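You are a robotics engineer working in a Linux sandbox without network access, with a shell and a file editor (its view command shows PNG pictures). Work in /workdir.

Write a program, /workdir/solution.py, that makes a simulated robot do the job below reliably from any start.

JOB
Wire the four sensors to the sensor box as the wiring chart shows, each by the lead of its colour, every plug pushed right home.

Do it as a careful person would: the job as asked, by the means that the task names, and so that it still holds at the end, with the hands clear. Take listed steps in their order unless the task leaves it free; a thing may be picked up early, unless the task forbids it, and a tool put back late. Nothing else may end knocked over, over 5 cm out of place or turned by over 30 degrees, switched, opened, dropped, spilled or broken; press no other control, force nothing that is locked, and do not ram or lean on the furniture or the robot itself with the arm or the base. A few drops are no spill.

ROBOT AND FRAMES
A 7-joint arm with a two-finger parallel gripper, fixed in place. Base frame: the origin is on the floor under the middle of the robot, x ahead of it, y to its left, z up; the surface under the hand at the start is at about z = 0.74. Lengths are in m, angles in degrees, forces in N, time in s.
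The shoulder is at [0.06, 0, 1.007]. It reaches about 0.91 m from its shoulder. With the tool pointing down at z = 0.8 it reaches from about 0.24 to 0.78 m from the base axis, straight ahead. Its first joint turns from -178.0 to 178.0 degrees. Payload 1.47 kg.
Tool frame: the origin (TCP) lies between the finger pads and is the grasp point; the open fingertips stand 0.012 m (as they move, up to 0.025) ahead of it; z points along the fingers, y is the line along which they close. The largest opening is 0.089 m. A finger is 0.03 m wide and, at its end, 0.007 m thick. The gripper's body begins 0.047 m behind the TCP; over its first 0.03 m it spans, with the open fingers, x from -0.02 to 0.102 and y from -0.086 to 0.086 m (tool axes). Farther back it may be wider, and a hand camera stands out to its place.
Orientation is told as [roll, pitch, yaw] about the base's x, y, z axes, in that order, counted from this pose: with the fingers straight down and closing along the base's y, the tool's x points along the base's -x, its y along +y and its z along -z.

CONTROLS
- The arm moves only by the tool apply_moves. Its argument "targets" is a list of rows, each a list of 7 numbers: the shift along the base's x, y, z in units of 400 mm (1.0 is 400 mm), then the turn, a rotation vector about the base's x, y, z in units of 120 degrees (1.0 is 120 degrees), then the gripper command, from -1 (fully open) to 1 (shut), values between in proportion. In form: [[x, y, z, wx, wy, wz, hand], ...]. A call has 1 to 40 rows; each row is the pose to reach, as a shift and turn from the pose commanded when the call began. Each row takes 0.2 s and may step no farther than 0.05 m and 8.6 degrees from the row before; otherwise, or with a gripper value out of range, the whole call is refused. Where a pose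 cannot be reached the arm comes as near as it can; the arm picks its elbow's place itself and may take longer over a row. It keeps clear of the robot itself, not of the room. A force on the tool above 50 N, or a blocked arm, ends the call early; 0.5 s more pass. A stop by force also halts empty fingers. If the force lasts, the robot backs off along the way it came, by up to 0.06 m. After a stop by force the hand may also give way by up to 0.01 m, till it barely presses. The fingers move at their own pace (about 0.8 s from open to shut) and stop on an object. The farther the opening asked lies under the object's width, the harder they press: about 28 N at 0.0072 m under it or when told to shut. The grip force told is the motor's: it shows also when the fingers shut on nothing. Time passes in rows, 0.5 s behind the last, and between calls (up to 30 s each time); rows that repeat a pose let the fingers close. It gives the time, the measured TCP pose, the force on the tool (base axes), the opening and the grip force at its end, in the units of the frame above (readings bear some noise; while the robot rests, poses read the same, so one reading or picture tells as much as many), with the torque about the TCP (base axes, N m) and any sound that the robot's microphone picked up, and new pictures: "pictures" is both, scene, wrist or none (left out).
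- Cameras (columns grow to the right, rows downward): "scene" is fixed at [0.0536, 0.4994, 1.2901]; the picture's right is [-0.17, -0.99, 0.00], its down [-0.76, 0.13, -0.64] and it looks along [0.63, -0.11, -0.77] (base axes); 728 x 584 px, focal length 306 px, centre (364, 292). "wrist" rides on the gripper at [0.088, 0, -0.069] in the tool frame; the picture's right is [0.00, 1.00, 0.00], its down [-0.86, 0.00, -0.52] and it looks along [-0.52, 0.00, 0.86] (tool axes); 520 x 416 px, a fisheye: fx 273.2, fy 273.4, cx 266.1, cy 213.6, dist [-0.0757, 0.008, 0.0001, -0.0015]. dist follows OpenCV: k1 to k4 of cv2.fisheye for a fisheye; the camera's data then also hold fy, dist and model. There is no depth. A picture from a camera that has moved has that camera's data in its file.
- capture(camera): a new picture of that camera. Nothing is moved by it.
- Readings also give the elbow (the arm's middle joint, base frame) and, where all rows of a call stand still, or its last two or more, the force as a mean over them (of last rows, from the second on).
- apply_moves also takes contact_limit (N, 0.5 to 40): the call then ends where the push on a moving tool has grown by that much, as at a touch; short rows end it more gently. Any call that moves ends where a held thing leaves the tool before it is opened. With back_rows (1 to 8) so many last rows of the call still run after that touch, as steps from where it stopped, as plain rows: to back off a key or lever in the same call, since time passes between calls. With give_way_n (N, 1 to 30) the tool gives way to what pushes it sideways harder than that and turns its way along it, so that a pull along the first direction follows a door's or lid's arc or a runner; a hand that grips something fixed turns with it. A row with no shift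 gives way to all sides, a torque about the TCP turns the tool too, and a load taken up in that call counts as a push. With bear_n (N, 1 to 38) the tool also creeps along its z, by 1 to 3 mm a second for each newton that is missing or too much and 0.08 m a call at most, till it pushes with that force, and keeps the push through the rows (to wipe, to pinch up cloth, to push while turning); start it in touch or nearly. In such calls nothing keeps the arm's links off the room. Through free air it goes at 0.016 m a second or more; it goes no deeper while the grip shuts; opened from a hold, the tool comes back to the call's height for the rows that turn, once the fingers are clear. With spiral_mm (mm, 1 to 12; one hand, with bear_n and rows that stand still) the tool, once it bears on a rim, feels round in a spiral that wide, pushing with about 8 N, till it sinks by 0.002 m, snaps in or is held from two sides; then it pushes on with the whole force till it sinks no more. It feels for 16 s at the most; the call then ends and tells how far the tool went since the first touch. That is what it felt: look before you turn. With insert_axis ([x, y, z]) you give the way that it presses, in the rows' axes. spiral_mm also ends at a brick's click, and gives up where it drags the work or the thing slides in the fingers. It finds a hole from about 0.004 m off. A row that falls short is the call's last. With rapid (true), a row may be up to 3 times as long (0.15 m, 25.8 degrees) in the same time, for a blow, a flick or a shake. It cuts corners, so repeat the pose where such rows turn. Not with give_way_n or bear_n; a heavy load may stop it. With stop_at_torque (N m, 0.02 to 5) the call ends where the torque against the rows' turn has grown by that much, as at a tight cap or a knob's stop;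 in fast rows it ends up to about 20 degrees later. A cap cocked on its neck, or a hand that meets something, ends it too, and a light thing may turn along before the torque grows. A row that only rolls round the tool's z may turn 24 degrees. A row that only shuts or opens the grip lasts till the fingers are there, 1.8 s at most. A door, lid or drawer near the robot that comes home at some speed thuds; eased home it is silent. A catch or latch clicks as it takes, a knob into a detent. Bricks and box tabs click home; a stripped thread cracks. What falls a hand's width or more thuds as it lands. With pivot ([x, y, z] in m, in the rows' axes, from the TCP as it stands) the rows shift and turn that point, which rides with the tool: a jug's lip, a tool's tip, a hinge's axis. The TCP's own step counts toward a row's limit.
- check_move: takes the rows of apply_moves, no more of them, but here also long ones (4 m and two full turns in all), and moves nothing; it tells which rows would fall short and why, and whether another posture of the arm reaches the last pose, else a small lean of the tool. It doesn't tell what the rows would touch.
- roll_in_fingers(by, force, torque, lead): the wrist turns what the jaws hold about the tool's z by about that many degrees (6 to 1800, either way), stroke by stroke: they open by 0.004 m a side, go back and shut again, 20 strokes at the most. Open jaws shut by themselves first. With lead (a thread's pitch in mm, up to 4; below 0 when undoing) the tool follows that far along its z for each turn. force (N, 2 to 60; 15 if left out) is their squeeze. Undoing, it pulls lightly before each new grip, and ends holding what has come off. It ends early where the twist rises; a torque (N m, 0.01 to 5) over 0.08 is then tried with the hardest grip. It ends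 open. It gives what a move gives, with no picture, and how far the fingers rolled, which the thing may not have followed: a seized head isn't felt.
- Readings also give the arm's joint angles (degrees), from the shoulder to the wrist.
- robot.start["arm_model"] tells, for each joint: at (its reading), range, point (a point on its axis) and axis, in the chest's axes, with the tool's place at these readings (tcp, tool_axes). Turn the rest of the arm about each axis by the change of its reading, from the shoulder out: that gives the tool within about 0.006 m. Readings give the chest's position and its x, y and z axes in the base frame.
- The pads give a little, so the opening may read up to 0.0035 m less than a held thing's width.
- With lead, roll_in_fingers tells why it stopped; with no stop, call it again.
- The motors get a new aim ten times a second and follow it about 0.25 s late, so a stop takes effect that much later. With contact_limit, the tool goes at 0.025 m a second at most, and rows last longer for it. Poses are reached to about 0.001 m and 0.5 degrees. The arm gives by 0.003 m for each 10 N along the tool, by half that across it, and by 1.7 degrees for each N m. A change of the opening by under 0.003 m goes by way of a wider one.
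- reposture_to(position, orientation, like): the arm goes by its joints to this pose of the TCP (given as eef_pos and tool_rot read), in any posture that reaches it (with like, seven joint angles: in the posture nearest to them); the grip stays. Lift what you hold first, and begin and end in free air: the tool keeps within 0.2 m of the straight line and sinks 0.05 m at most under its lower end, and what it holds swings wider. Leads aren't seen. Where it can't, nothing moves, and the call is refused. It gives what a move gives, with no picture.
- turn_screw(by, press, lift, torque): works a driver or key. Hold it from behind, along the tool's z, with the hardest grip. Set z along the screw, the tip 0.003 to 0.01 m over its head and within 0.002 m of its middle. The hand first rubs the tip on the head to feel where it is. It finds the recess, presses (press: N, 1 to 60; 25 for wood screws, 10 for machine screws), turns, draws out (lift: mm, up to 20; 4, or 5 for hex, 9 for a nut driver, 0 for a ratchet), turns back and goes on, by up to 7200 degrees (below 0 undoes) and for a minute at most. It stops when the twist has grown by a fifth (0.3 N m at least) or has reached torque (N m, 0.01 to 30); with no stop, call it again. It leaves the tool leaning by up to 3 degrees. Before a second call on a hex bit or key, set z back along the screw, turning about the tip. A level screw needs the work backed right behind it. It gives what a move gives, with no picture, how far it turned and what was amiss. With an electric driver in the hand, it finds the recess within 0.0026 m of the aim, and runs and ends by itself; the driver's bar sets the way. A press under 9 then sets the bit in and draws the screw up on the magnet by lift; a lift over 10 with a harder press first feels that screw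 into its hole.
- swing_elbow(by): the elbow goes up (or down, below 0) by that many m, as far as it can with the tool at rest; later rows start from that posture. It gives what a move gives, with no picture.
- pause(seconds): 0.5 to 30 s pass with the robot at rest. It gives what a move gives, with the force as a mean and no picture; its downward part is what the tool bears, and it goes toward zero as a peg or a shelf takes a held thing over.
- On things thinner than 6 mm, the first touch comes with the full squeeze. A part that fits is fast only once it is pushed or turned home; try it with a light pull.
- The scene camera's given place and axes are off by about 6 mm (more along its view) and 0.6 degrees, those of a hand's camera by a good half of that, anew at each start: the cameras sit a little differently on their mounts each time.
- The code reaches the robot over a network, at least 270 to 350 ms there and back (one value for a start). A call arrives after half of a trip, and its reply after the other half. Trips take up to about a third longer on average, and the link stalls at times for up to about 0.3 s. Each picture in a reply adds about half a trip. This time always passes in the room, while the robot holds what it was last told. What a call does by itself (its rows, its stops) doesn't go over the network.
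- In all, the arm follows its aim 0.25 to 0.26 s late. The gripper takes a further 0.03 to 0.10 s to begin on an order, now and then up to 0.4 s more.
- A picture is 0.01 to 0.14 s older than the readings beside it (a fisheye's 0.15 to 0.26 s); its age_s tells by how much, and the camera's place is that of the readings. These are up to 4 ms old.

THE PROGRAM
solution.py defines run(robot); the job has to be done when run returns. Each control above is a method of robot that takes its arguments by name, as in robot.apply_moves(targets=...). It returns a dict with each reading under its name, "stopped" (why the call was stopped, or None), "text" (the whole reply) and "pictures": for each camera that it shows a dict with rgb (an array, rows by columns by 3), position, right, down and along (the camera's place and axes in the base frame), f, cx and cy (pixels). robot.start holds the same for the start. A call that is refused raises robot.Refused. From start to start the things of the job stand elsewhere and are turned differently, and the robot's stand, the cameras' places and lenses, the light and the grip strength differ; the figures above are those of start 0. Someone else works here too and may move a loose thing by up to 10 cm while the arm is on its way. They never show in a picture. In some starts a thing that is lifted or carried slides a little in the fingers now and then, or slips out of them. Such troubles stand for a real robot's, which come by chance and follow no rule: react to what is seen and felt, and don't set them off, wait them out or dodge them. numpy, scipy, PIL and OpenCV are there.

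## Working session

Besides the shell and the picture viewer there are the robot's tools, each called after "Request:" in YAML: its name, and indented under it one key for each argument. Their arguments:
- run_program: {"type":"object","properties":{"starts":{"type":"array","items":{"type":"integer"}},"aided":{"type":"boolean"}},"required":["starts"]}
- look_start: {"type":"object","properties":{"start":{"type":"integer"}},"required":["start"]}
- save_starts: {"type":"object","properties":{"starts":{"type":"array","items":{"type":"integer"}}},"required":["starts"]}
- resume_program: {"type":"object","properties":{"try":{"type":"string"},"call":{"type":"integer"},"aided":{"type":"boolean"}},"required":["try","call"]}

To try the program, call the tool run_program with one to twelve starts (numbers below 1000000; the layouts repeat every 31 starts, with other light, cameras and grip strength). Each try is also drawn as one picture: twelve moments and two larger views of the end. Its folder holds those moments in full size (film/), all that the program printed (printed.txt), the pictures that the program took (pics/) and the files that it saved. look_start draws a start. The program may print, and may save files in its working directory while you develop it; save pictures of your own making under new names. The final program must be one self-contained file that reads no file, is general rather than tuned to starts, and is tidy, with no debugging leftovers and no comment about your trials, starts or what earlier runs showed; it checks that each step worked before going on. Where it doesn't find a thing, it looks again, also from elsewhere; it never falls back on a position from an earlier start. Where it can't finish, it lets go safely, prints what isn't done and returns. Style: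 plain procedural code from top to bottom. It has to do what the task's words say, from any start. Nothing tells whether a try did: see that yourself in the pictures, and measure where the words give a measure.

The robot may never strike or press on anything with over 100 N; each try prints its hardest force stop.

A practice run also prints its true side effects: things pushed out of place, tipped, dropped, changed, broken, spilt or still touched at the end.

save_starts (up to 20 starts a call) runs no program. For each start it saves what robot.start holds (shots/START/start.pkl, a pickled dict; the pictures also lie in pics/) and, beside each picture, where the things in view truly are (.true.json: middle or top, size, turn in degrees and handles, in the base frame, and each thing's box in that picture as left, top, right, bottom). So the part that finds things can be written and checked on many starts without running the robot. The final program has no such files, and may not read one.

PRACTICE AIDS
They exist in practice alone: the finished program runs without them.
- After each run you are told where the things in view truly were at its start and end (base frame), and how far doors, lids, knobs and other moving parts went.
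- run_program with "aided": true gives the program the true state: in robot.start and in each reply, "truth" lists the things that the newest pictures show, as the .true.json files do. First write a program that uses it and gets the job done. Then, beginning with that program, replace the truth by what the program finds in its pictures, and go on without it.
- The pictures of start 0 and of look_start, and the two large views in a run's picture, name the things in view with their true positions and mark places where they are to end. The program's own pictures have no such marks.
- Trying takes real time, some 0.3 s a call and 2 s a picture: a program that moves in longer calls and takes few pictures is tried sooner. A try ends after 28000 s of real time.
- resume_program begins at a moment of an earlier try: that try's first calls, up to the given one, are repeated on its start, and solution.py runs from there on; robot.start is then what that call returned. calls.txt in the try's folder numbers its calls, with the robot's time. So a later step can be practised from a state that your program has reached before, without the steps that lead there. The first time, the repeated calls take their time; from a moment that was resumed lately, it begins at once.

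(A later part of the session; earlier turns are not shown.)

```bash
cd /workdir; cat src/70_act.py src/90_run.py
```

```text
# --------------------------------------------------- gripping and plugging

def see_nose(view, tip, axis):
    """The tip of the plug in the fingers, or None."""
    side = unit(np.cross(axis, view.place - tip))
    slides = np.arange(-0.010, 0.0251, 0.0005)

    def brightness(spots):
        points = np.array([tip + (slides[:, None] + a / 1000) * axis + b / 1000 * side for a, b in spots])
        return sample(np.minimum(view.bright, 0.6), project(view, points)).mean(0)

    contrast = (brightness([(2, -2), (2, 2), (-2, -6.5), (-2, 6.5), (-5, -6.5), (-5, 6.5)])
                - brightness([(-1.5, -2), (-1.5, 2), (-5, -2.5), (-5, 2.5)]))
    if contrast.max() < 0.17:
        return None
    tip = tip + slides[contrast.argmax()] * axis
    for _ in range(2):
        points, outward, of_nose = plug_outline(view, tip, axis)
        pixels, normals, found = find_edges(view, "green", tip, axis, 0.002)
        here = project(view, points)
        pixels_per_mm = ((project(view, points + 0.001 * outward) - here) * normals).sum(1)
        misses = ((pixels - here) * normals).sum(1) / pixels_per_mm
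        groups = [misses[found & of_nose & (outward @ way > 0.9)] / 1000 for way in (axis, side, -side)]
        if min(len(group) for group in groups) == 0:
            return None
        ahead, right, left = (np.median(group) for group in groups)
        tip = tip + ahead * axis + (right - left) / 2 * side
    return tip


def measure_tip(job, held):
    """Update the held plug's tip from the last picture; whether its nose was seen."""
    view = colour_view(job, latest_view(job))
    view.free = np.ones_like(view.seen)
    tip = see_nose(view, view.tool_place + view.tool_axes @ (held.tip * [1, 0, 1]),
                   view.tool_axes @ lean_axes(held.lean)[0])
    if tip is not None:
        held.tip = (tip - view.tool_place) @ view.tool_axes
    return tip is not None


def let_go(job, opening=WORK_OPENING):
    """Open the fingers and rise clear of the devices."""
    set_opening(job, opening, rows=4)
    place, axes = tool_pose(job)
    shift(job, -0.012 * axes[:, 2], step=0.006, hold=0, contact_limit=8)
    shift(job, (job.row.origin[2] + 0.17 - place[2]) * UP)


def pick_up(job, scene, grip):
    """Grip a plug; gives how it sits in the fingers, or None with the hand empty."""
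    plug = levelled(job, grip.plug)
    place, axes = grip_pose(plug, grip.lean, grip.turn, grip.roll)
    go_by_joints(job, place + 0.15 * UP, axes)
    job.opening = grip.opening
    move(job, [(place + 0.06 * UP, axes)], hold=3, pictures="wrist")
    view = mark_free(job, colour_view(job, latest_view(job)))
    plug = levelled(job, fit_plug([*scene.views, view], plug.colour, plug.tip, plug.axis))
    plug = levelled(job, fit_plug([view], plug.colour, plug.tip, plug.axis, firmness=100))
    if plug.score < 0.5 or np.linalg.norm(plug.middle - grip.plug.middle) > 0.005:
        print("   hover", round(plug.score, 2), ((plug.middle - grip.plug.middle) * 1000).round(1))  # dev
        shift(job, 0.09 * UP)
        return None
    if not close_on_plug(job, *grip_pose(plug, grip.lean, grip.turn, grip.roll), pictures="wrist"):
        let_go(job, grip.opening)
        return None
    place, axes = tool_pose(job)
    centred = (plug.middle - place) @ axes * [1, 0, 1]
    held = SimpleNamespace(colour=plug.colour, lean=grip.lean, tip=centred + BODY_MIDDLE * lean_axes(grip.lean)[0])
    measure_tip(job, held)
    return held


def come_down(job, place, axes, limit):
    """Come down along the fingers to a pose; False where something is in the way."""
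    settle(job, place - 0.04 * axes[:, 2], axes, within=0.0015)
    if move(job, [(place - 0.015 * axes[:, 2], axes)], step=0.005, contact_limit=limit):
        move(job, [(place, axes)], step=0.005, contact_limit=limit)
    if tool_pose(job)[0][2] - place[2] > 0.004: print("   short", round(tool_pose(job)[0][2] - place[2], 4))  # dev
    return tool_pose(job)[0][2] - place[2] < 0.004


def close_on_plug(job, place, axes, limit=4, **options):
    """Come down to a pose and shut the fingers; whether they then hold a plug."""
    if not come_down(job, place, axes, limit):
        return False
    set_opening(job, 0.0, rows=5, **options)
    if not holds_plug(job): print("   width", job.reading["gripper_width"])  # dev
    return holds_plug(job)


def holds_plug(job):
    return job.opening == 0 and 0.012 < job.reading["gripper_width"] < 0.0172


def holding_pose(held, tip, heading):
    """The tool's pose that puts the held plug's tip here, level and pointing this way."""
    axes = hand_axes(heading, held.lean)
    return tip - axes @ held.tip, axes


def hand_attitude(job):
    """The heading and the lean of the hand."""
    axes = tool_pose(job)[1]
    return heading_of(axes[:, 0]), np.degrees(np.arcsin(axes[2, 0]))


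def carry(job, goal, heading, lean, height):
    """Lift what is held over the other leads and bring the hand to a place; False where something holds it back."""
    place, axes = tool_pose(job)
    start_heading, start_lean = hand_attitude(job)
    turn = turn_between(start_heading, heading, place)
    poses = [(place + min(job.row.origin[2] + height - place[2], 0.05) * UP, axes)]
    for share, turned in ((0.1, 0), (0.25, 0.1), (0.5, 0.4), (0.75, 0.7), (1, 1)):
        between = place + job.row.axes @ ((goal - place) @ job.row.axes * [share, min(2 * share, 1), 0])
        between[2] = job.row.origin[2] + height
        poses.append((between, hand_axes(start_heading + turned * turn, start_lean + turned * (lean - start_lean))))
    return move(job, [*poses, (goal, hand_axes(heading, lean))], step=0.025, contact_limit=PULL_LIMIT)


def carry_hanging(job, held, landing, goal):
    """Lift the whole lead clear, land its other plug, and lay the cable on the way to the goal."""
    place, axes = tool_pose(job)
    heading, lean = hand_attitude(job)
    turn = turn_between(heading, job.row.heading, place)
    lift = (to_row(job.row, place)[0], -0.11) if landing.edge is None else landing.edge
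    over = landing.tip + [0, HANG_BEHIND + 0.01 * min(job.setbacks[held.colour], 4), 0]
    stations = [((*lift, 0.28), 0, lean), ((*lift, 0.38), 0.5, 30), ((*lift, 0.54), 1, 45),
                ((*over[:2], 0.54), 1, 45), ((*over[:2], 0.43), 1, 40),
                (((over[0] + landing.bend[0]) / 2, -0.12, 0.31), 1, 30), ((landing.bend[0], -0.15, 0.20), 1, held.lean)]
    poses = [(from_row(job.row, spot), hand_axes(heading + share * turn, tilt)) for spot, share, tilt in stations]
    return move(job, [(place + 0.06 * UP, axes), *poses, goal], step=0.025, contact_limit=PULL_LIMIT)


def put_down(job):
    """Lower what the fingers hold till it rests, and let go."""
    place, axes = tool_pose(job)
    lowest = (place + axes @ [-FINGER_HALF_WIDTH, 0, FINGER_END])[2]
    shift(job, (job.row.origin[2] + 0.004 - lowest) * UP, step=0.005, contact_limit=3)
    let_go(job)


def move_aside(job, scene, colour, middle, axis, from_plug):
    """Put the held lead down so that its plug lies clear; the fingers hold it so far from that plug."""
    place, (heading, lean) = tool_pose(job)[0], hand_attitude(job)
    travel, turn = free_place(job, scene, colour, place, middle, axis, from_plug)
    print("   aside", (travel @ job.row.axes * 1000).round(), turn)  # dev
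    height = min(0.08 + 1.2 * from_plug, 0.2 if tether(job, colour) is None else 0.14)
    spot = (place + travel) * [1, 1, 0] + job.row.origin[2] * UP
    hover = spot + from_plug * level(heading_of(axis) + turn) + height * UP
    if carry(job, hover, heading + turn, lean, height):
        move(job, [(spot + 0.06 * UP, hand_axes(heading + turn, lean))], step=0.025, contact_limit=PULL_LIMIT)
    else: print("   held back")  # dev
    put_down(job)


def lay_out(job, scene, grip):
    """Take a lead by its cable and lay it so that its plug can be gripped.

    Far from the plug it is only drawn along low over the bench, since lifted plugs could swing over the edge.
    """
    go_by_joints(job, grip.place + 0.15 * UP, grip.axes)
    job.opening = CABLE_OPENING
    settle(job, grip.place + 0.05 * UP, grip.axes, within=0.001)
    if not move(job, [(grip.place, grip.axes)], step=0.005, contact_limit=3):
        shift(job, 0.0005 * UP)
    set_opening(job, 0.0, rows=5)
    if not 0.0008 < job.reading["gripper_width"] < 0.007:
        print("   cable width", job.reading["gripper_width"], round((tool_pose(job)[0] - grip.place)[2] * 1000, 1))  # dev
        job.missed.append(grip.middle)
        let_go(job)
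    elif grip.from_plug < 0.1:
        move_aside(job, scene, grip.colour, grip.plug.middle, grip.plug.axis, grip.from_plug)
    else:
        print("   drag to", (to_row(job.row, drag_place(job, scene, grip)) * 1000).round())  # dev
        carry(job, drag_place(job, scene, grip) + 0.075 * UP, *hand_attitude(job), 0.075)
        if job.reading["stopped"]: print("   held back")  # dev
        put_down(job)


def tip_offset(job, held, socket):
    """Where the held plug's tip is from a socket's mouth, in row coordinates."""
    place, axes = tool_pose(job)
    return (place + axes @ held.tip - job.sockets[socket]) @ job.row.axes


def measure_in_hand(job, held, socket):
    """Measure the held plug's tip anew, trying against other backgrounds where it doesn't stand out."""
    for aside in ((0, 0, 0), (0.02, -0.015, 0.01), (-0.02, -0.03, 0.01)):
        pose = holding_pose(held, job.sockets[socket] + job.row.axes @ (STAND_OFF + aside), job.row.heading)
        move(job, [pose], step=0.01, hold=3, pictures="wrist")
        before = held.tip  # dev
        if measure_tip(job, held):
            if np.linalg.norm(held.tip - before) > 0.003 or any(aside): print("   nose", aside, ((held.tip - before) * 1000).round(1))  # dev
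            return
    print("   no nose", job.reading["gripper_width"])  # dev


def find_hole(job, held, socket):
    """Try the nose on the socket, from the middle outward; gives the line on which it went in, or None."""
    ahead = job.row.axes[:, 1]
    for across, up in PECKS:
        tip = job.sockets[socket] + job.row.axes @ [across, -3.5, up] / 1000
        settle(job, *holding_pose(held, tip, job.row.heading))
        shift(job, 0.010 * ahead, step=0.001, contact_limit=7)
        if tip_offset(job, held, socket)[1] > 0.0018:
            if (across, up) != PECKS[0]: print("   peck", across, up)  # dev
            return np.array([across, 0, up]) / 1000
        shift(job, -0.004 * ahead)
    print("   no hole", (tip_offset(job, held, socket) * 1000).round(1))  # dev
    return None


def unload(job):
    """Give way to the force on the tool."""
    for _ in range(2):
        shift(job, 0.0003 * force_on_tool(job), hold=2)


def push_home(job, held, socket, line):
    """Push the plug along this line, yielding to the sides, harder than it takes to slide in, and note the depth."""
    ahead, hard = job.row.axes[:, 1], 0
    job.snapped = False
    for _ in range(12):
        aside = 0.0003 * force_on_tool(job) @ job.row.axes - 0.4 * (tip_offset(job, held, socket) - line)
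        shift(job, job.row.axes @ [aside[0], 0.0025, aside[2]], step=0.001, hold=2)
        job.depths[socket] = tip_offset(job, held, socket)[1]
        hard += -force_on_tool(job) @ ahead > HOME_FORCE
        if hard > (0 if job.snapped or job.depths[socket] > DEEP_ENOUGH else 2):
            break
    unload(job)


def resists_pull(job):
    """Whether the held plug stays where it is under a light pull."""
    stuck = not shift(job, -0.005 * job.row.axes[:, 1], step=0.0005, contact_limit=4)
    unload(job)
    return stuck and holds_plug(job)


def plug_in(job, held, socket, landing):
    """Take the held plug to its socket and push it home; False with the plug still loose.

    A lead that catches on the bench's edge is plugged in all the same, since it would fall if it were put down.
    """
    ahead, mouth = job.row.axes[:, 1], job.sockets[socket]
    goal = holding_pose(held, mouth + job.row.axes @ STAND_OFF, job.row.heading)
    arrived = landing is not None and carry_hanging(job, held, landing, goal)
    if landing is not None and landing.edge is not None: print("   edge", (landing.edge * 1000).round(), arrived)  # dev
    if not arrived and (landing is None or landing.edge is not None):
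        arrived = carry(job, goal[0], job.row.heading, held.lean, 0.12)
    if not (arrived and holds_plug(job)):
        print("   carry stopped", str(job.reading["stopped"])[:50], (to_row(job.row, tool_pose(job)[0]) * 1000).round())  # dev
        return False
    measure_in_hand(job, held, socket)
    move(job, [holding_pose(held, mouth - 0.008 * ahead, job.row.heading)], step=0.01, contact_limit=6)
    line = find_hole(job, held, socket)
    if line is not None:
        push_home(job, held, socket, line)
        if not job.snapped: print("   no snap", job.depths[socket])  # dev
        if job.snapped or (job.depths[socket] > DEEP_ENOUGH and resists_pull(job)):
            return True
    shift(job, -0.03 * ahead, step=0.003)
    return False


def hover_over(job, place, axes, opening):
    """Bring the open hand over a pose at a socket."""
    job.opening = opening
    if np.linalg.norm(tool_pose(job)[0] - place) > 0.2:
        go_by_joints(job, place + 0.13 * UP, axes)
    move(job, [(place + 0.07 * UP, axes)])


def press_again(job, socket):
    """Push a plug home by the back of its body, astride its cable, or note that the socket is empty after all."""
    ahead = job.row.axes[:, 1]
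    held = SimpleNamespace(lean=20, tip=[FINGER_HALF_WIDTH, 0, FINGER_END] + BODY_END * lean_axes(20)[0])
    place, axes = holding_pose(held, job.sockets[socket] - 0.001 * (ahead + UP), job.row.heading)
    job.presses[socket] += 1
    hover_over(job, place, axes, CABLE_OPENING)
    if come_down(job, place, axes, limit=5):
        job.opening = PUSH_OPENING
        settle(job, place, axes)
        if shift(job, (SEATED_DEPTH + 0.008) * ahead, step=0.002, contact_limit=4):
            print("   empty", socket)  # dev
            del job.plugged[socket]
        else:
            first = tip_offset(job, held, socket)  # dev
            push_home(job, held, socket, -0.001 * UP)
            if abs(job.depths[socket] - first[1]) > 0.0015: print("   press", socket, (first * 1000).round(1), round(job.depths[socket] * 1000, 1), job.snapped)  # dev
        shift(job, -0.003 * ahead)
    let_go(job, CABLE_OPENING)


def pull_out(job, socket):
    """Unplug a plug and keep hold of it; None with the hand empty."""
    ahead, tip = job.row.axes[:, 1], seated_tip(job, socket)
    place, axes = grip_pose(SimpleNamespace(middle=tip - BODY_MIDDLE * ahead, axis=ahead), 20)
    held = SimpleNamespace(colour=job.plugged[socket], lean=20, tip=(tip - place) @ axes)
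    hover_over(job, place, axes, WORK_OPENING)
    if close_on_plug(job, place, axes, limit=8):
        shift(job, -0.035 * ahead, step=0.002, contact_limit=30)
        print("   pulled", (tip_offset(job, held, socket) * 1000).round(1), job.reading["gripper_width"])  # dev
        if tip_offset(job, held, socket)[1] < -0.005 and holds_plug(job):
            del job.plugged[socket]
            return held
    let_go(job)
    return None


# ----------------------------------------------------------------- the job

def named(sockets):
    return ", ".join(SOCKET_NAMES[socket] for socket in sorted(sockets))


def fit_held_plug(job, scene, held, socket, landing):
    """Plug in the held plug; where that fails, put it down again."""
    if plug_in(job, held, socket, landing):
        job.plugged[socket] = held.colour
        job.missed.clear()
        let_go(job)
        if not job.snapped:
            press_again(job, socket)
        return
    job.setbacks[held.colour] += 1
    if job.reading["gripper_width"] < 0.002:
        let_go(job)
        return
    place, axes = tool_pose(job)
    axis = axes @ lean_axes(held.lean)[0]
    move_aside(job, scene, held.colour, place + axes @ held.tip - BODY_MIDDLE * axis, axis, 0.0)


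def lay_afresh(job, scene, colour):
    """Unplug a half-done lead and land its loose plug anew; the other way round if it swung off the bench."""
    job.moves[colour] = 0
    job.setbacks[colour] += 2
    job.missed += [plug.middle for plug in scene.plugs if plug.colour == colour]
    socket = seated_socket(job, colour)
    target = socket if overhang(job, scene, colour) is None else sum(job.wiring[colour]) - socket
    landing = plan_landing(job, scene, colour, target)
    held = pull_out(job, socket)
    if held is not None:
        fit_held_plug(job, scene, held, target, landing)


def work_on(job, scene, grip):
    """Take one step: lay a lead out, plug in a loose plug, or lay a half-done lead afresh."""
    if grip.kind == "cable":
        print("cable", grip.colour, (to_row(job.row, grip.middle) * 1000).round(), round(grip.from_plug, 3), round(grip.cost, 1))  # dev
        job.moves[grip.colour] += 1
        lay_out(job, scene, grip)
    elif grip.kind == "plug":
        print(grip.colour, SOCKET_NAMES[grip.socket], (to_row(job.row, grip.plug.tip) * 1000).round(), round(wrap(heading_of(grip.plug.axis) - job.row.heading)), round(grip.cost, 1), 'R' * bool(grip.roll))  # dev
        held = pick_up(job, scene, grip)
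        if held is None:
            job.missed.append(grip.plug.middle)
            return
        if np.any(grip.slide):
            shift(job, grip.slide + 0.002 * UP, step=0.005, contact_limit=3)
            print("   slide", round(grip.slide @ grip.plug.axis * 1000), "stopped" * bool(job.reading["stopped"]))  # dev
        if grip.slide is None and grip.landing is not None: print("   snagged")  # dev
        fit_held_plug(job, scene, held, grip.socket, grip.landing)
    else:
        print("afresh", grip.colour)  # dev
        lay_afresh(job, scene, grip.colour)


def wire_up(job):
    """Look, take the best step, and look again, till every plug is in and has been pressed home once more."""
    fruitless = 0
    for _ in range(ROUNDS):
        print(_, end=" ")  # dev
        scene = look_over_bench(job, ELSEWHERE[fruitless])
        all_in = len(job.plugged) == len(SOCKET_PLACES)
        doubtful = [socket for socket in job.plugged if socket in scene.doubtful or job.depths[socket] < DEEP_ENOUGH]
        to_press = [socket for socket in sorted(job.plugged) if job.presses[socket] < all_in + (socket in doubtful)]
        if to_press:
            print("press", to_press, [(s, job.seat[s], round(job.depths[s], 4)) for s in doubtful])  # dev
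            for socket in to_press:
                press_again(job, socket)
            continue
        if all_in and doubtful:
            raise GiveUp(f"the plugs in {named(doubtful)} were pressed, but don't look or feel right home")
        if all_in:
            return
        grip = choose_grip(job, scene)
        if grip is not None:
            fruitless = 0
            job.presses.clear()
            work_on(job, scene, grip)
        elif fruitless + 1 < len(ELSEWHERE):
            print("nothing to grip")  # dev
            fruitless += 1
            job.missed.clear()
        else:
            raise GiveUp("no loose lead was found where it can be gripped")
    raise GiveUp("too many steps failed")


def withdraw(job):
    """Put down what the fingers may hold, and rise clear."""
    try:
        if job.opening == 0:
            put_down(job)
        shift(job, max(BENCH_Z + 0.22 - tool_pose(job)[0][2], 0) * UP)
    except job.robot.Refused as refusal:
        print(f"The hand could not be withdrawn: {refusal}")


def run(robot):
    job = SimpleNamespace(robot=robot, reading=robot.start, opening=FULL_OPENING, snapped=False, mount=np.zeros(6),
                          plugged={}, depths={}, missed=[], presses=Counter(), setbacks=Counter(), moves=Counter())
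    job.seat = {}  # dev
    try:
        find_row(job)
        views = survey_sockets(job)
        job.robot.saved = dict(row=job.row, mount=job.mount, sockets=job.sockets)  # dev
        job.wiring = find_wiring(job, views[0])
        wire_up(job)
    except (GiveUp, robot.Refused) as reason:
        withdraw(job)
        empty = set(range(len(SOCKET_NAMES))) - set(job.plugged)
        print(f"Not finished: {reason}. Without a plug: {named(empty) or 'no socket'}.")
        return
    print("All four sensors are wired to the box.")
    print([float(job.seat[s][0]) for s in range(8)], [round(float(job.depths.get(s, 0)) * 1000, 1) for s in range(8)])  # dev
```

```bash
cd /workdir; cat src/50_plugs.py; cat ed.py build.sh mkstep.py t8.py
```

```text
# ------------------------------------------------------------ seeing plugs

def plug_shape(tip, axis, spare=0.0):
    """Points whose hull holds a plug."""
    side = unit(np.cross(axis, UP))
    angles = np.arange(8)[:, None] * np.pi / 4
    ring = (BODY_RADIUS + 0.001 + spare) * (np.cos(angles) * side + np.sin(angles) * np.cross(side, axis))
    return np.concatenate([tip + spare * axis + ring, tip - (PLUG_END + spare) * axis + ring])


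def seated_tip(job, socket):
    return job.sockets[socket] + SEATED_DEPTH * job.row.axes[:, 1]


def mark_free(job, view):
    """Note in the view which pixels can show a loose plug."""
    shapes = [from_row(job.row, block_corners(*block)) for block in DEVICE_BLOCKS]
    shapes += [plug_shape(seated_tip(job, socket), job.row.axes[:, 1]) for socket in job.plugged]
    view.free = view.seen & ~outline(view, shapes)
    return view


def plug_likeness(view, colour, middles, axes):
    """How well plugs with these body middles and axes match the picture, and whether they lie in sight."""
    sides = unit(np.cross(axes, UP))

    def probe(image, alongs, acrosses):
        spots = np.array([(a, b) for a in alongs for b in acrosses]) / 1000
        points = middles[:, None] + spots[:, :1] * axes[:, None] + spots[:, 1:] * sides[:, None]
        return sample(image, project(view, points)).mean(-1)

    shown = np.minimum(view.shows[colour] / 0.7, 1) * view.free
    dark = np.clip((0.62 - view.bright) / 0.3, 0, 1) * (view.strength < 0.25) * view.free
    flanks = np.minimum(probe(shown, (-8, 0, 8), (-14,)), probe(shown, (-8, 0, 8), (14,)))
    score = (0.7 * probe(shown, (-9, -4, 0, 4, 9), (-5, 0, 5)) + 0.3 * probe(dark, (26, 28, 30), (-1.5, 1.5))
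             - 0.4 * probe(shown, (17, 20), (-4, 0, 4)) - 0.5 * flanks)
    end_on = np.abs((unit(view.place - middles) * axes).sum(-1)) > 0.8
    return score, (probe(view.free, (-9, 0, 9, 28), (0,)) > 0.7) & ~end_on


def plug_guesses(job, view, colour):
    """Body middles and axes of what looks like a plug lying on the bench."""
    cell = 0.002
    grid = plane_points(from_row(job.row, [-0.36, 0.03, BODY_RADIUS]), cell * job.row.axes[:, 0],
                        -cell * job.row.axes[:, 1], 350, 180)
    thick = cv2.blur(np.minimum(sample(view.shows[colour] * view.free, project(view, grid)) / 0.7, 1), (5, 5))
    spots = grid[thick > max(0.65, np.sort(thick, axis=None)[-900])]
    if len(spots) == 0:
        return []
    ways = np.array([level(heading) for heading in range(0, 360, 10)])
    middles, axes = np.repeat(spots, len(ways), axis=0), np.tile(ways, (len(spots), 1))
    score, guesses = plug_likeness(view, colour, middles, axes)[0], []
    while score.max() > 0.42 and len(guesses) < 4:
        best = score.argmax()
        guesses.append((middles[best], axes[best]))
        score[np.linalg.norm(middles - middles[best], axis=1) < 0.012] = 0
    return guesses


def likeness_in_views(views, colour, middles, axes):
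    """The mean match over the views that have the plugs in sight."""
    scores, in_sight = zip(*(plug_likeness(view, colour, middles, axes) for view in views))
    return (np.sum(np.multiply(scores, in_sight), 0) + 0.1) / (np.sum(in_sight, 0) + 0.2)


def plug_outline(view, tip, axis):
    """Points on a plug's outline, the outward directions there, and which of them belong to the dark nose."""
    sight = view.place - tip
    side = unit(np.cross(axis, sight))
    top = np.cross(side, axis)
    rim = top if sight @ axis < 0 else -top
    edges = [(tip - back * axis + sign * BODY_RADIUS * side, sign * side, False)
             for back in np.linspace(COLLAR_END + 0.003, BODY_END - 0.003, 6) for sign in (-1, 1)]
    edges += [(tip - COLLAR_END * axis + BODY_RADIUS * (np.cos(a) * top + np.sin(a) * side), axis, False)
              for a in (-0.6, -0.3, 0, 0.3, 0.6)]
    edges += [(tip - back * axis + sign * NOSE_RADIUS * side, sign * side, True)
              for back in (0.002, 0.0035, 0.005, 0.0065) for sign in (-1, 1)]
    edges += [(tip + NOSE_RADIUS * (np.cos(a) * rim + np.sin(a) * side), axis, True) for a in (-0.4, 0, 0.4)]
    return tuple(np.array(part) for part in zip(*edges))


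def find_edges(view, colour, tip, axis, reach):
    """Pixels where the picture has the outline's edges, their normals, and which were found."""
    points, outward, of_nose = plug_outline(view, tip, axis)
    pixels = project(view, points)
    normals = project(view, points + 0.001 * outward) - pixels
    reach = max(reach * 1000 * np.linalg.norm(normals, axis=1).max(), 1.5)
    offsets, normals = np.arange(-reach - 1.25, reach + 1.3, 0.25), unit(normals + 1e-9)
    lines = pixels[:, None] + offsets[:, None] * normals[:, None]
    profile = np.where(of_nose[:, None], -sample(np.minimum(view.bright, 0.8), lines),
                       sample(view.shows[colour], lines))
    fall = ndimage.gaussian_filter1d(profile[:, :-8] - profile[:, 8:], 1.5, axis=1, mode="nearest")
    peak, each = fall[:, 1:-1].argmax(1) + 1, np.arange(len(fall))
    before, at, after = fall[each, peak - 1], fall[each, peak], fall[each, peak + 1]
    between = np.clip(0.5 * (after - before) / np.maximum(2 * at - before - after, 1e-6), -1, 1)
    found = (at > 0.12) & (at >= np.maximum(before, after)) & (sample(view.free, lines).min(1) > 0.5)
    return pixels + (offsets[peak + 4] + 0.25 * between)[:, None] * normals, normals, found


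def fit_plug(views, colour, tip, axis, firmness=1):
    """The plug whose outline fits the views best; firmness holds it to the given height and slope."""
    first = np.array([*(tip - BODY_MIDDLE * axis), np.radians(heading_of(axis)), np.arcsin(axis[2])])

    def unpack(x):
        way = np.cos(x[4]) * level(np.degrees(x[3])) + np.sin(x[4]) * UP
        return x[:3] + BODY_MIDDLE * way, way

    def errors(x):
        misses = [(((project(view, plug_outline(view, *unpack(x))[0]) - pixels) * normals).sum(1))[found]
                  for view, (pixels, normals, found) in zip(views, edges)]
        return np.concatenate([*misses, (x - first) * [30, 30, 150 * firmness, 1, 4 * firmness]])

    x = first
    for reach in (0.004, 0.002, 0.0015):
        edges = [find_edges(view, colour, *unpack(x), reach) for view in views]
        x = least_squares(errors, x, loss="soft_l1", f_scale=0.4, x_scale=[0.001, 0.001, 0.001, 0.03, 0.03],
                          max_nfev=8).x
    tip, axis = unpack(x)
    score = likeness_in_views(views, colour, x[None, :3], axis[None])[0]
    visible = sum(sample(view.free, project(view, plug_outline(view, tip, axis)[0])).sum() for view in views)
    agreement = np.exp(-(errors(x)[:-5] / 0.9) ** 2).sum() / max(visible, 20)
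    return SimpleNamespace(colour=colour, tip=tip, axis=axis, middle=x[:3], score=(score + agreement) / 2)


def plug_distance(first, second):
    """How near the axes of two plugs' bodies come, seen from above."""
    along = np.linspace(-0.012, 0.012, 5)[:, None]
    return cdist((first.middle + along * first.axis)[:, :2], (second.middle + along * second.axis)[:, :2]).min()


def find_plugs(job, views, colour):
    """The loose plugs of a lead that the views show."""
    height, slide, turn, slope = (values.reshape(-1, 1) for values in np.meshgrid(
        np.arange(0, 0.04, 0.0025), (-0.003, 0, 0.003), (0, -15, 15, 165, 180, 195),
        (0, -0.25, 0.25, -0.55, 0.55, -0.95)))
    starts = []
    for view in views:
        for middle, axis in plug_guesses(job, view, colour):
            middles = middle + height * (view.place - middle) / (view.place - middle)[2] + slide * axis
            axes = unit(np.cos(np.radians(turn)) * axis + np.sin(np.radians(turn)) * np.cross(UP, axis) + slope * UP)
            scores = likeness_in_views(views, colour, middles, axes)
            for best in {np.argmax(scores - 0.1 * np.abs(axes[:, 2])), np.argmax(scores - np.abs(axes[:, 2]))}:
                starts.append((scores[best], middles[best], axes[best]))
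    fitted, plugs = [], []
    for score, middle, axis in sorted(starts, key=lambda start: -start[0]):
        if score > 0.42 and all(np.linalg.norm(middle - plug.middle) > 0.006 or axis @ plug.axis < 0.96
                                for plug in fitted):
            fitted.append(fit_plug(views, colour, middle + BODY_MIDDLE * axis, axis))
    for plug in sorted(fitted, key=lambda plug: -plug.score):
        over_bench = block_distance(to_row(job.row, plug.middle), (-0.34, -0.255, 0.001), (0.4, 0.05, 0.1)) < 0
        if plug.score > 0.5 and over_bench and all(plug_distance(plug, other) > 0.009 for other in plugs):
            plugs.append(plug)
    return plugs[:2 - list(job.plugged.values()).count(colour)]


def find_cable(job, views, colour, plugs):
    """Points in space at which the views agree that they show this lead, apart from its plugs."""
    heights, found = np.arange(0.002, 0.066, 0.002), [np.zeros((0, 3))]
    for view in views:
        pixels = np.argwhere(view.shows[colour] * view.free > 0.4)[:, ::-1]
        local = to_row(job.row, at_height(view, pixels, job.row.origin[2]))
        pixels = pixels[(np.abs(local[:, 0] + 0.03) < 0.38) & (np.abs(local[:, 1] + 0.17) < 0.21)]
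        if len(pixels) == 0:
            continue
        points = at_height(view, pixels[:, None], job.row.origin[2] + heights[:, None])
        support = sum(sample(np.where(other.free, np.minimum(other.shows[colour], 0.7), 0.25), project(other, points))
                      for other in views if other is not view) - 3 * heights
        found.append(points[np.arange(len(points)), support.argmax(1)][support.max(1) > 0.62])
    points = np.concatenate(found)
    _, first, counts = np.unique(np.round(points / 0.003), axis=0, return_index=True, return_counts=True)
    points = points[first[counts > 1]]
    for plug in plugs:
        if plug.colour == colour:
            back = np.clip((plug.tip - points) @ plug.axis, 0, BODY_END)
            points = points[np.linalg.norm((points - plug.tip + back[:, None] * plug.axis)[:, :2], axis=1) > 0.011]
    return points[(cdist(points, points) < 0.007).sum(1) > 2]


def is_seated(job, views, socket):
    """Whether the views show the lead's plug in this socket, with no gap."""
    colour, ahead = job.plugged[socket], job.row.axes[:, 1]
    views = [SimpleNamespace(**{**vars(view), "free": view.seen}) for view in views]
    plug = fit_plug(views, colour, seated_tip(job, socket), ahead, firmness=10)
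    offset = (plug.tip - seated_tip(job, socket)) @ job.row.axes
    job.seat[socket] = (round(offset[1] * 1000, 1), round(plug.score, 2))  # dev
    return plug.score > 0.35 and offset[1] > -0.0025


def look_over_bench(job, aside):
    """Three pictures of the bench, with the loose plugs, the cables and the sockets whose plugs don't look home."""
    job.opening = WORK_OPENING
    place, lean = LOOKOUTS[0]
    go_by_joints(job, *camera_pose(from_row(job.row, np.add(place, aside)), hand_axes(job.row.heading, lean)))
    views = [look_at_row(job, np.add(place, aside), 0, lean) for place, lean in LOOKOUTS]
    doubtful = [socket for socket in job.plugged if not is_seated(job, views, socket)]
    views = [mark_free(job, view) for view in views]
    plugs = [plug for colour in LEADS for plug in find_plugs(job, views, colour)]
    return SimpleNamespace(views=views, plugs=plugs, doubtful=doubtful,
                           cables={colour: find_cable(job, views, colour, plugs) for colour in LEADS})
def sub(f,a,b):
    f='src/'+f; s=open(f).read(); assert s.count(a)==1,(f,a,s.count(a)); open(f,'w').write(s.replace(a,b))
#!/bin/bash
cd /workdir; cat src/*.py > sol.py
if [ "$1" = final ]; then grep -v '# dev$' sol.py > solution.py; else (echo "import numpy; numpy.set_printoptions(legacy='1.25')"; cat sol.py devtail.py) > solution.py; fi
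python3 -c "import solution"
# resume harness: one look, one forced kind of step on a colour, then a look; plugged is inferred from the pictures
import sys
from rp import *
run=sys.argv[1]; log,sv=load(run); n=int(sys.argv[2]); steps=int(sys.argv[3]) if len(sys.argv)>3 else 45
V=views(run)[0]; L=[v.call for v in V if np.linalg.norm(sol.to_row(sv['row'],v.given_place)-[0,-0.08,0.32])<0.01]
plugged=next(scenes(run,[n]))[1].plugged
open('solution.py','a').write(f'''
def _real_run(robot):
    global ROUNDS
    ROUNDS = {steps}
    job = SimpleNamespace(robot=robot, reading=robot.start, opening=WORK_OPENING, snapped=False, mount=np.array({sv['mount'].tolist()}),
        plugged={plugged}, depths=dict.fromkeys(range(8), 0.011), missed=[], presses=Counter(), setbacks=Counter(), moves=Counter(), seat={{}}, bench_rgb=np.array([150.,150,140]))
    job.row = make_row({sv['row'].origin.tolist()}, {sv['row'].heading}); job.sockets = np.array({sv['sockets'].tolist()}); job.wiring = {WIRING}
    robot.saved = dict(row=job.row, mount=job.mount, sockets=job.sockets)
    try:
        wire_up(job)
    except GiveUp as e:
        look_over_bench(job, (0, 0, 0))
    print(job.plugged)
''')
print(plugged,'resume at call',L[n]+1)
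import pickle,cv2,sol,numpy as np,io,contextlib
from dev import *
C=pickle.load(open('cables.pkl','rb')); ims=[]
for k,(run,n,c,job,sc,im) in enumerate(C):
    im=im.copy(); g=sol.plan_cable_grip(job,sc,c); txt=''
    px=lambda P:(lambda p:(int((p[0]+.33)/.00125),int((.04-p[1])/.00125)))(sol.to_row(job.row,P))
    if g is None or g.from_plug>=0.1 or k in(4,5,6,13,14,20,24,25,26,43,42): continue
    cv2.circle(im,px(g.middle),9,(255,0,0),2)
    f=io.StringIO()
    with contextlib.redirect_stdout(f): t=sol.plan_slide(job,sc,g)
    if t is not None:
        cv2.line(im,px(g.middle),px(g.middle+t),(255,0,0),2)
        cv2.arrowedLine(im,px(g.plug.tip+t-0.054*g.plug.axis),px(g.plug.tip+t),(0,0,0),3)
    cv2.putText(im,f'{k} {f.getvalue()[15:-1]}',(260,270),0,0.7,(255,255,255),2); ims.append(cv2.resize(im,None,fx=0.72,fy=0.72,interpolation=cv2.INTER_AREA))
save('v/a.png',grid(ims,4)); print(len(ims))
```

```bash
cd /workdir; cat src/30_camera.py; cat rp.py; ls; ls runs 2>/dev/null | tail -20
```

```text
# ---------------------------------------------------------------- pictures

def with_mount(view, mount):
    """The view with its camera shifted and turned on the mount by these six numbers."""
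    axes = view.given_axes @ Rotation.from_rotvec(mount[3:]).as_matrix()
    return SimpleNamespace(**{**vars(view), "place": view.given_place + view.given_axes @ mount[:3], "axes": axes})


def latest_view(job):
    """The hand camera's picture in the last reply, with the calibrated camera."""
    picture = job.reading["pictures"]["wrist"]
    place, axes = tool_pose(job)
    u, _, v = np.linalg.svd(np.column_stack([picture["right"], picture["down"], picture["along"]]))
    view = SimpleNamespace(rgb=np.asarray(picture["rgb"]), tool_place=place, tool_axes=axes,
                           opening=job.reading["gripper_width"], given_place=place + axes @ CAMERA, given_axes=u @ v,
                           focal=np.array([picture["f"], picture.get("fy", picture["f"])]),
                           centre=np.array([picture["cx"], picture["cy"]]), dist=np.array(picture["dist"]))
    return with_mount(view, job.mount)


def capture(job):
    job.reading = {**job.reading, **job.robot.capture(camera="wrist")}
    return latest_view(job)


def camera_pose(place, axes):
    """The tool pose that puts the camera at this place."""
    return np.asarray(place, float) - axes @ CAMERA, axes


def look_from(job, place, axes, via=()):
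    """Take a picture with the camera at this place."""
    if not move(job, [*via, camera_pose(place, axes)], hold=3, pictures="wrist"):
        return capture(job)
    return latest_view(job)


def project(view, points):
    """Pixels of points in the fisheye picture; points behind it land far outside."""
    local = (np.asarray(points) - view.place) @ view.axes
    radius = np.hypot(local[..., 0], local[..., 1]) + 1e-12
    angle = np.arctan2(radius, local[..., 2])
    square, k = angle * angle, view.dist
    bent = angle * (1 + square * (k[0] + square * (k[1] + square * (k[2] + square * k[3]))))
    return view.centre + view.focal * local[..., :2] * (np.where(angle < 1.35, bent, 9.0) / radius)[..., None]


def rays(view, pixels):
    """Unit vectors from the camera through pixels."""
    flat = (np.asarray(pixels, float) - view.centre) / view.focal
    bent = np.linalg.norm(flat, axis=-1, keepdims=True) + 1e-12
    angle, k = bent, view.dist
    for _ in range(8):
        square = angle * angle
        angle = bent / (1 + square * (k[0] + square * (k[1] + square * (k[2] + square * k[3]))))
    return np.concatenate([np.sin(angle) * flat / bent, np.cos(angle)], -1) @ view.axes.T


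def at_height(view, pixels, z):
    """Where the rays through pixels meet a horizontal plane."""
    ray = rays(view, pixels)
    return view.place + ray * (z - view.place[2]) / np.minimum(ray[..., 2:], -1e-3)


def sample(image, pixels):
    """Interpolated values of an image at an array of pixels; zero outside."""
    flat = np.asarray(pixels, np.float32).reshape(-1, 2)
    padded = np.pad(flat, ((0, -len(flat) % 1024), (0, 0))).reshape(-1, 1024, 2)
    values = cv2.remap(np.asarray(image, np.float32), padded, None, cv2.INTER_LINEAR)
    return values.reshape(-1, *image.shape[2:])[:len(flat)].reshape(*pixels.shape[:-1], *image.shape[2:])


def plane_points(corner, across, down, columns, rows):
    """A grid of points laid out like a picture."""
    column, line = np.meshgrid(np.arange(columns), np.arange(rows))
    return np.asarray(corner) + column[..., None] * np.asarray(across) + line[..., None] * np.asarray(down)


def hand_blocks(opening):
    """Blocks in the tool frame that hold the nearly shut gripper and its camera."""
    half, wide = opening / 2, FINGER_HALF_WIDTH
    blocks = [((-0.025, -0.060, -0.100), (0.025, 0.060, -0.047)), ((-0.042, -0.055, -0.200), (0.042, 0.055, -0.100)),
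              ((0.025, -0.030, -0.100), (0.102, 0.030, -0.047))]
    for top, end, thickness in ((0.004, FINGER_END, 0.007), (-0.015, 0.004, 0.012), (-0.028, -0.015, 0.024),
                                (-0.047, -0.028, 0.048)):
        blocks += [((-wide, half, top), (wide, half + thickness, end)),
                   ((-wide, -half - thickness, top), (wide, -half, end))]
    return blocks


def outline(view, shapes, grow=0):
    """A mask of the picture's parts covered by convex shapes, each given by points."""
    mask = np.zeros(view.rgb.shape[:2], np.uint8)
    for points in shapes:
        spread = points[:, None] + (points[None] - points[:, None]) * np.linspace(0, 1, 5)[:, None, None, None]
        pixels = project(view, spread.reshape(-1, 3))
        pixels = pixels[np.abs(pixels - view.centre).max(-1) < 600]
        if len(pixels) > 2:
            cv2.fillConvexPoly(mask, cv2.convexHull(pixels.round().astype(np.int32)), 1)
    return cv2.dilate(mask, np.ones((2 * grow + 1, 2 * grow + 1), np.uint8)) > 0


def clear_of_hand(view):
    """The pixels inside the lens's circle that the hand does not cover."""
    height, width = view.rgb.shape[:2]
    line, column = np.mgrid[:height, :width]
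    inside = np.hypot(column - view.centre[0], line - view.centre[1]) < 0.96 * view.focal[0]
    hand = [view.tool_place + block_corners(*block) @ view.tool_axes.T for block in hand_blocks(view.opening)[3:]]
    return inside & (line < 0.88 * height) & ~outline(view, hand, grow=3)


def chroma(relative):
    """Hue in degrees and strength of colours given relative to the bench's colour."""
    red, green, blue = np.moveaxis(relative, -1, 0)
    a, b = (2 * red - green - blue) / np.sqrt(6), (green - blue) / np.sqrt(2)
    return np.degrees(np.arctan2(b, a)), np.hypot(a, b) / (relative.mean(-1) + 0.12)


def add_colours(view, bench_rgb):
    """Give the view its brightness relative to the bench and, for each lead, how much each pixel shows it."""
    view.relative = view.rgb.astype(np.float32) / np.asarray(bench_rgb, np.float32)
    view.bright = view.relative.mean(-1)
    view.hue, view.strength = chroma(cv2.GaussianBlur(view.relative, (0, 0), 0.6))
    view.shows = {}
    for colour, (rgb, tolerance) in LEADS.items():
        hue, strength = chroma(np.array(rgb) / BENCH_RGB)
        likeness = np.clip((tolerance - np.abs(wrap(view.hue - hue))) / 5 + 0.5, 0, 1)
        view.shows[colour] = (likeness * np.minimum(view.strength / strength, 1.2)).astype(np.float32)
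    return view


def middle_colour(view):
    """The commonest colour in the free middle of the picture, which is the bench in an overview."""
    height, width = view.rgb.shape[:2]
    pixels = view.rgb[height // 6:height * 5 // 9, width // 4:width * 3 // 4].reshape(-1, 3)
    return np.median(pixels[pixels.sum(1) >= np.percentile(pixels.sum(1), 40)], axis=0) + 1


def on_bench(row, points):
    """Which points lie over the part of the bench in front of the devices."""
    local = to_row(row, points)
    return (np.abs(local[..., 0] - 0.02) < 0.29) & (np.abs(local[..., 1] + 0.135) < 0.125)


def colour_view(job, view):
    """Add colours to the view, taking the bench in it as the standard."""
    view.seen = clear_of_hand(view)
    pixels = np.argwhere(view.seen[::4, ::4]) * 4
    pixels = pixels[on_bench(job.row, at_height(view, pixels[:, ::-1], BENCH_Z))]
    if len(pixels) > 300:
        colours = view.rgb[pixels[:, 0], pixels[:, 1]]
        job.bench_rgb = np.median(colours[colours.sum(1) >= np.percentile(colours.sum(1), 40)], axis=0) + 1
    return add_colours(view, job.bench_rgb)
import pickle, numpy as np, cv2, importlib
from types import SimpleNamespace
import sol
from dev import save, grid
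def load(run):
    d=pickle.load(open(f'runs/{run}/log.pkl','rb')); return d['log'], d['saved']
def views(run, mount=None):
    log,saved=load(run); out=[]; last=None
    for i,(n,kw,r) in enumerate(log):
        if 'eef_pos' in r: last=r
        if 'wrist' in (r.get('pictures') or {}):
            job=SimpleNamespace(reading={**last,**r},mount=saved['mount'] if mount is None else mount)
            v=sol.latest_view(job); v.call=i; out.append(v)
    return out,saved
def top(view,row,cell=0.00125,z=0.005):
    g=sol.plane_points(sol.from_row(row,[-0.33,0.04,z]),cell*row.axes[:,0],-cell*row.axes[:,1],int(0.68/cell),int(0.35/cell))
    return sol.sample(view.rgb,sol.project(view,g))
def tops(run,pick=None,cols=3,out='v/a.png',cell=0.00125):
    V,sv=views(run); row=sv['row']; ims=[]
    for v in V:
        if np.linalg.norm(sol.to_row(row,v.given_place)-[0,-0.08,0.32])<0.01:
            im=top(v,row,cell); im=np.clip(im*170/np.median(im),0,255).astype(np.uint8); cv2.putText(im,f'{run} {len(ims)} c{v.call}',(5,im.shape[0]-6),0,0.5,(255,255,0),1); ims.append(im)
    if pick is not None: ims=[ims[i] for i in pick if -len(ims)<=i<len(ims)]
    if out: save(out,grid(ims,cols))
    return ims
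def draw_cloud(row,cables,plugs=(),cell=0.00125):
    im=np.full((int(0.35/cell),int(0.68/cell),3),255,np.uint8); h=im.copy()
    for c,P in cables.items():
        for p in sol.to_row(row,P):
            q=(int((p[0]+0.33)/cell),int((0.04-p[1])/cell))
            cv2.circle(im,q,1,sol.LEADS[c][0],-1)
            col=cv2.applyColorMap(np.uint8([[min(255,max(0,p[2]/0.05*255))]]),cv2.COLORMAP_JET)[0,0][::-1]
            cv2.circle(h,q,1,tuple(int(x) for x in col),-1)
    for pl in plugs:
        a,b=[(int((p[0]+0.33)/cell),int((0.04-p[1])/cell)) for p in sol.to_row(row,[pl.tip-0.054*pl.axis,pl.tip])]
        cv2.arrowedLine(im,a,b,(0,0,0),1)
    return im,h
WIRING={'green': (0, 4), 'yellow': (1, 2), 'purple': (6, 5), 'orange': (7, 3)}
OWNER={s:c for c,ss in WIRING.items() for s in ss}
def scenes(run,pick=None):
    V,sv=views(run); row=sv['row']; n=-1
    for i,v in enumerate(V):
        if np.linalg.norm(sol.to_row(row,v.given_place)-[0,-0.08,0.32])<0.01:
            n+=1
            if pick is not None and n not in pick: continue
            job=SimpleNamespace(row=row,bench_rgb=None,sockets=sv['sockets'],plugged=dict(OWNER),seat={},missed=[],wiring=WIRING,moves=dict.fromkeys(sol.LEADS,0),setbacks=dict.fromkeys(sol.LEADS,0))
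            vs=[sol.colour_view(job,w) for w in V[i-1:i+2]]
            job.plugged={s:c for s,c in OWNER.items() if sol.is_seated(job,vs,s)}
            vs=[sol.mark_free(job,w) for w in vs]
            plugs=[p for c in sol.LEADS for p in sol.find_plugs(job,vs,c)]
            yield n,job,SimpleNamespace(views=vs,plugs=plugs,cables={c:sol.find_cable(job,vs,c,plugs) for c in sol.LEADS})
def desc(job,p): return f"{p.colour} {(sol.to_row(job.row,p.middle)*1000).round()} h{round(sol.wrap(sol.heading_of(p.axis)-job.row.heading))} p{round(np.degrees(np.arcsin(p.axis[2])))} sc{p.score:.2f}"
build.sh
cables.pkl
cal0.pkl
cal0.py
col.py
dev.py
devtail.py
droptail.py
ed.py
exp_tail.py
final_017.py
kin.py
mkplay.py
mkres.py
mkstep.py
mot.py
pics
rp.py
runs
scenes.log
seq.py
shots
sol.py
sol_old.py
solution.py
src
src_012
src_014
src_015
src_016
src_017
src_018
src_019
src_020
src_022
src_024
src_030
start0
t.py
t2.py
t3.py
t4.py
t5.py
t6.py
t7.py
t8.py
t_row.py
v
024_start99
025_start114
026_start114
027_start114
028_start114
029_start114
030_start125
030_start130
030_start133
030_start138
030_start139
030_start140
030_start144
030_start145
030_start146
030_start147
030_start150
030_start151
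031_start125
032_start139
```

```bash
cd /workdir; cat devtail.py mkplay.py seq.py; for r in 030_start139:195:204 030_start138:230:239 030_start147:273:282; do IFS=: read a b c <<< $r; echo $a; sed -n "${b},${c}p" runs/$a/calls.txt | cut -c1-170; done; ls runs/032_start139 runs/031_start125
```

```text
# ---- development only
import pickle as _pickle, traceback as _tb, time as _time
_real_run = run
class _Rec:
    def __init__(s, robot):
        s._r = robot; s.start = robot.start; s.Refused = robot.Refused; s.log = [('start', {}, robot.start)]; s.saved = None
    def __getattr__(s, name):
        f = getattr(s._r, name)
        def g(**kw):
            r = f(**kw); s.log.append((name, kw, r)); return r
        return g
def run(robot):
    rec = _Rec(robot); t = _time.process_time()
    try:
        _real_run(rec)
    except Exception:
        print(_tb.format_exc())
    finally:
        _pickle.dump(dict(log=rec.log, saved=rec.saved), open('log.pkl', 'wb'))
        print('cpu', round(_time.process_time() - t))
# replay calls A..B of a run in pieces with scene pictures
import rp,sys
log,sv=rp.load(sys.argv[1]); a,b,n=map(int,sys.argv[2:5])
calls=[(m,kw) for m,kw,r in log[a:b+1]]
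open('solution.py','a').write(f'''
def _real_run(robot):
    for n,kw in {calls!r}:
        T=np.array(kw["targets"]); p0=np.zeros(3); R0=Rotation.identity()
        for k in range(0,len(T),{n}):
            part=T[k:k+{n}].copy(); R=Rotation.from_rotvec(part[:,3:6]*120,degrees=True); p=part[-1,:3].copy()
            part[:,:3]-=p0; part[:,3:6]=(R*R0.inv()).as_rotvec(degrees=True)/120; p0=p; R0=R[len(part)-1]
            robot.apply_moves(**{{**kw,"targets":part.tolist(),"pictures":"scene"}})
''')
import glob,cv2,sys,numpy as np,rp,sol
from dev import *
run,src=sys.argv[1:3]; row=rp.load(src)[1]['row']; cols=int(sys.argv[3]) if len(sys.argv)>3 else 4
fs=sorted(glob.glob(f'runs/{run}/pics/*scene.png'))
if len(sys.argv)>4: fs=[fs[int(i)] for i in sys.argv[4].split(',')]
ims=[]
for f in fs:
    c=loadpic(f); uv=project(c,sol.from_row(row,[[-0.34,-0.3,0],[0.2,-0.3,-0.03],[0.2,0,0.1],[-0.34,0,0.16]])); a=uv.min(0).astype(int).clip(0); b=uv.max(0).astype(int)
    im=c['rgb'][a[1]:b[1],a[0]:b[0]]; k=1580/cols/im.shape[1]; ims.append(cv2.resize(im,None,fx=k,fy=k,interpolation=cv2.INTER_CUBIC))
save('v/a.png',grid(ims,cols))
030_start139
195 587.2 s apply_moves
196 589.5 s apply_moves
197 598.5 s apply_moves
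198 602.0 s apply_moves
199 604.4 s apply_moves
200 606.4 s apply_moves
201 607.8 s apply_moves
202 609.9 s apply_moves
203 612.7 s reposture_to
204 614.5 s apply_moves
030_start138
230 625.5 s apply_moves
231 628.0 s apply_moves
232 635.6 s apply_moves
233 644.2 s apply_moves
234 647.2 s apply_moves
235 649.0 s apply_moves
236 650.4 s apply_moves
237 652.4 s apply_moves
238 654.6 s reposture_to
239 656.2 s apply_moves
030_start147
273 847.4 s apply_moves
274 849.2 s apply_moves
275 851.0 s apply_moves
276 852.5 s apply_moves
277 853.9 s apply_moves
278 856.1 s apply_moves
279 857.5 s apply_moves
280 859.5 s apply_moves
281 861.4 s reposture_to
282 863.0 s apply_moves
runs/031_start125:
calls.txt
film
film.png
log.pkl
pics
printed.txt
solution.py

runs/032_start139:
calls.txt
film
film.png
log.pkl
pics
printed.txt
solution.py
```

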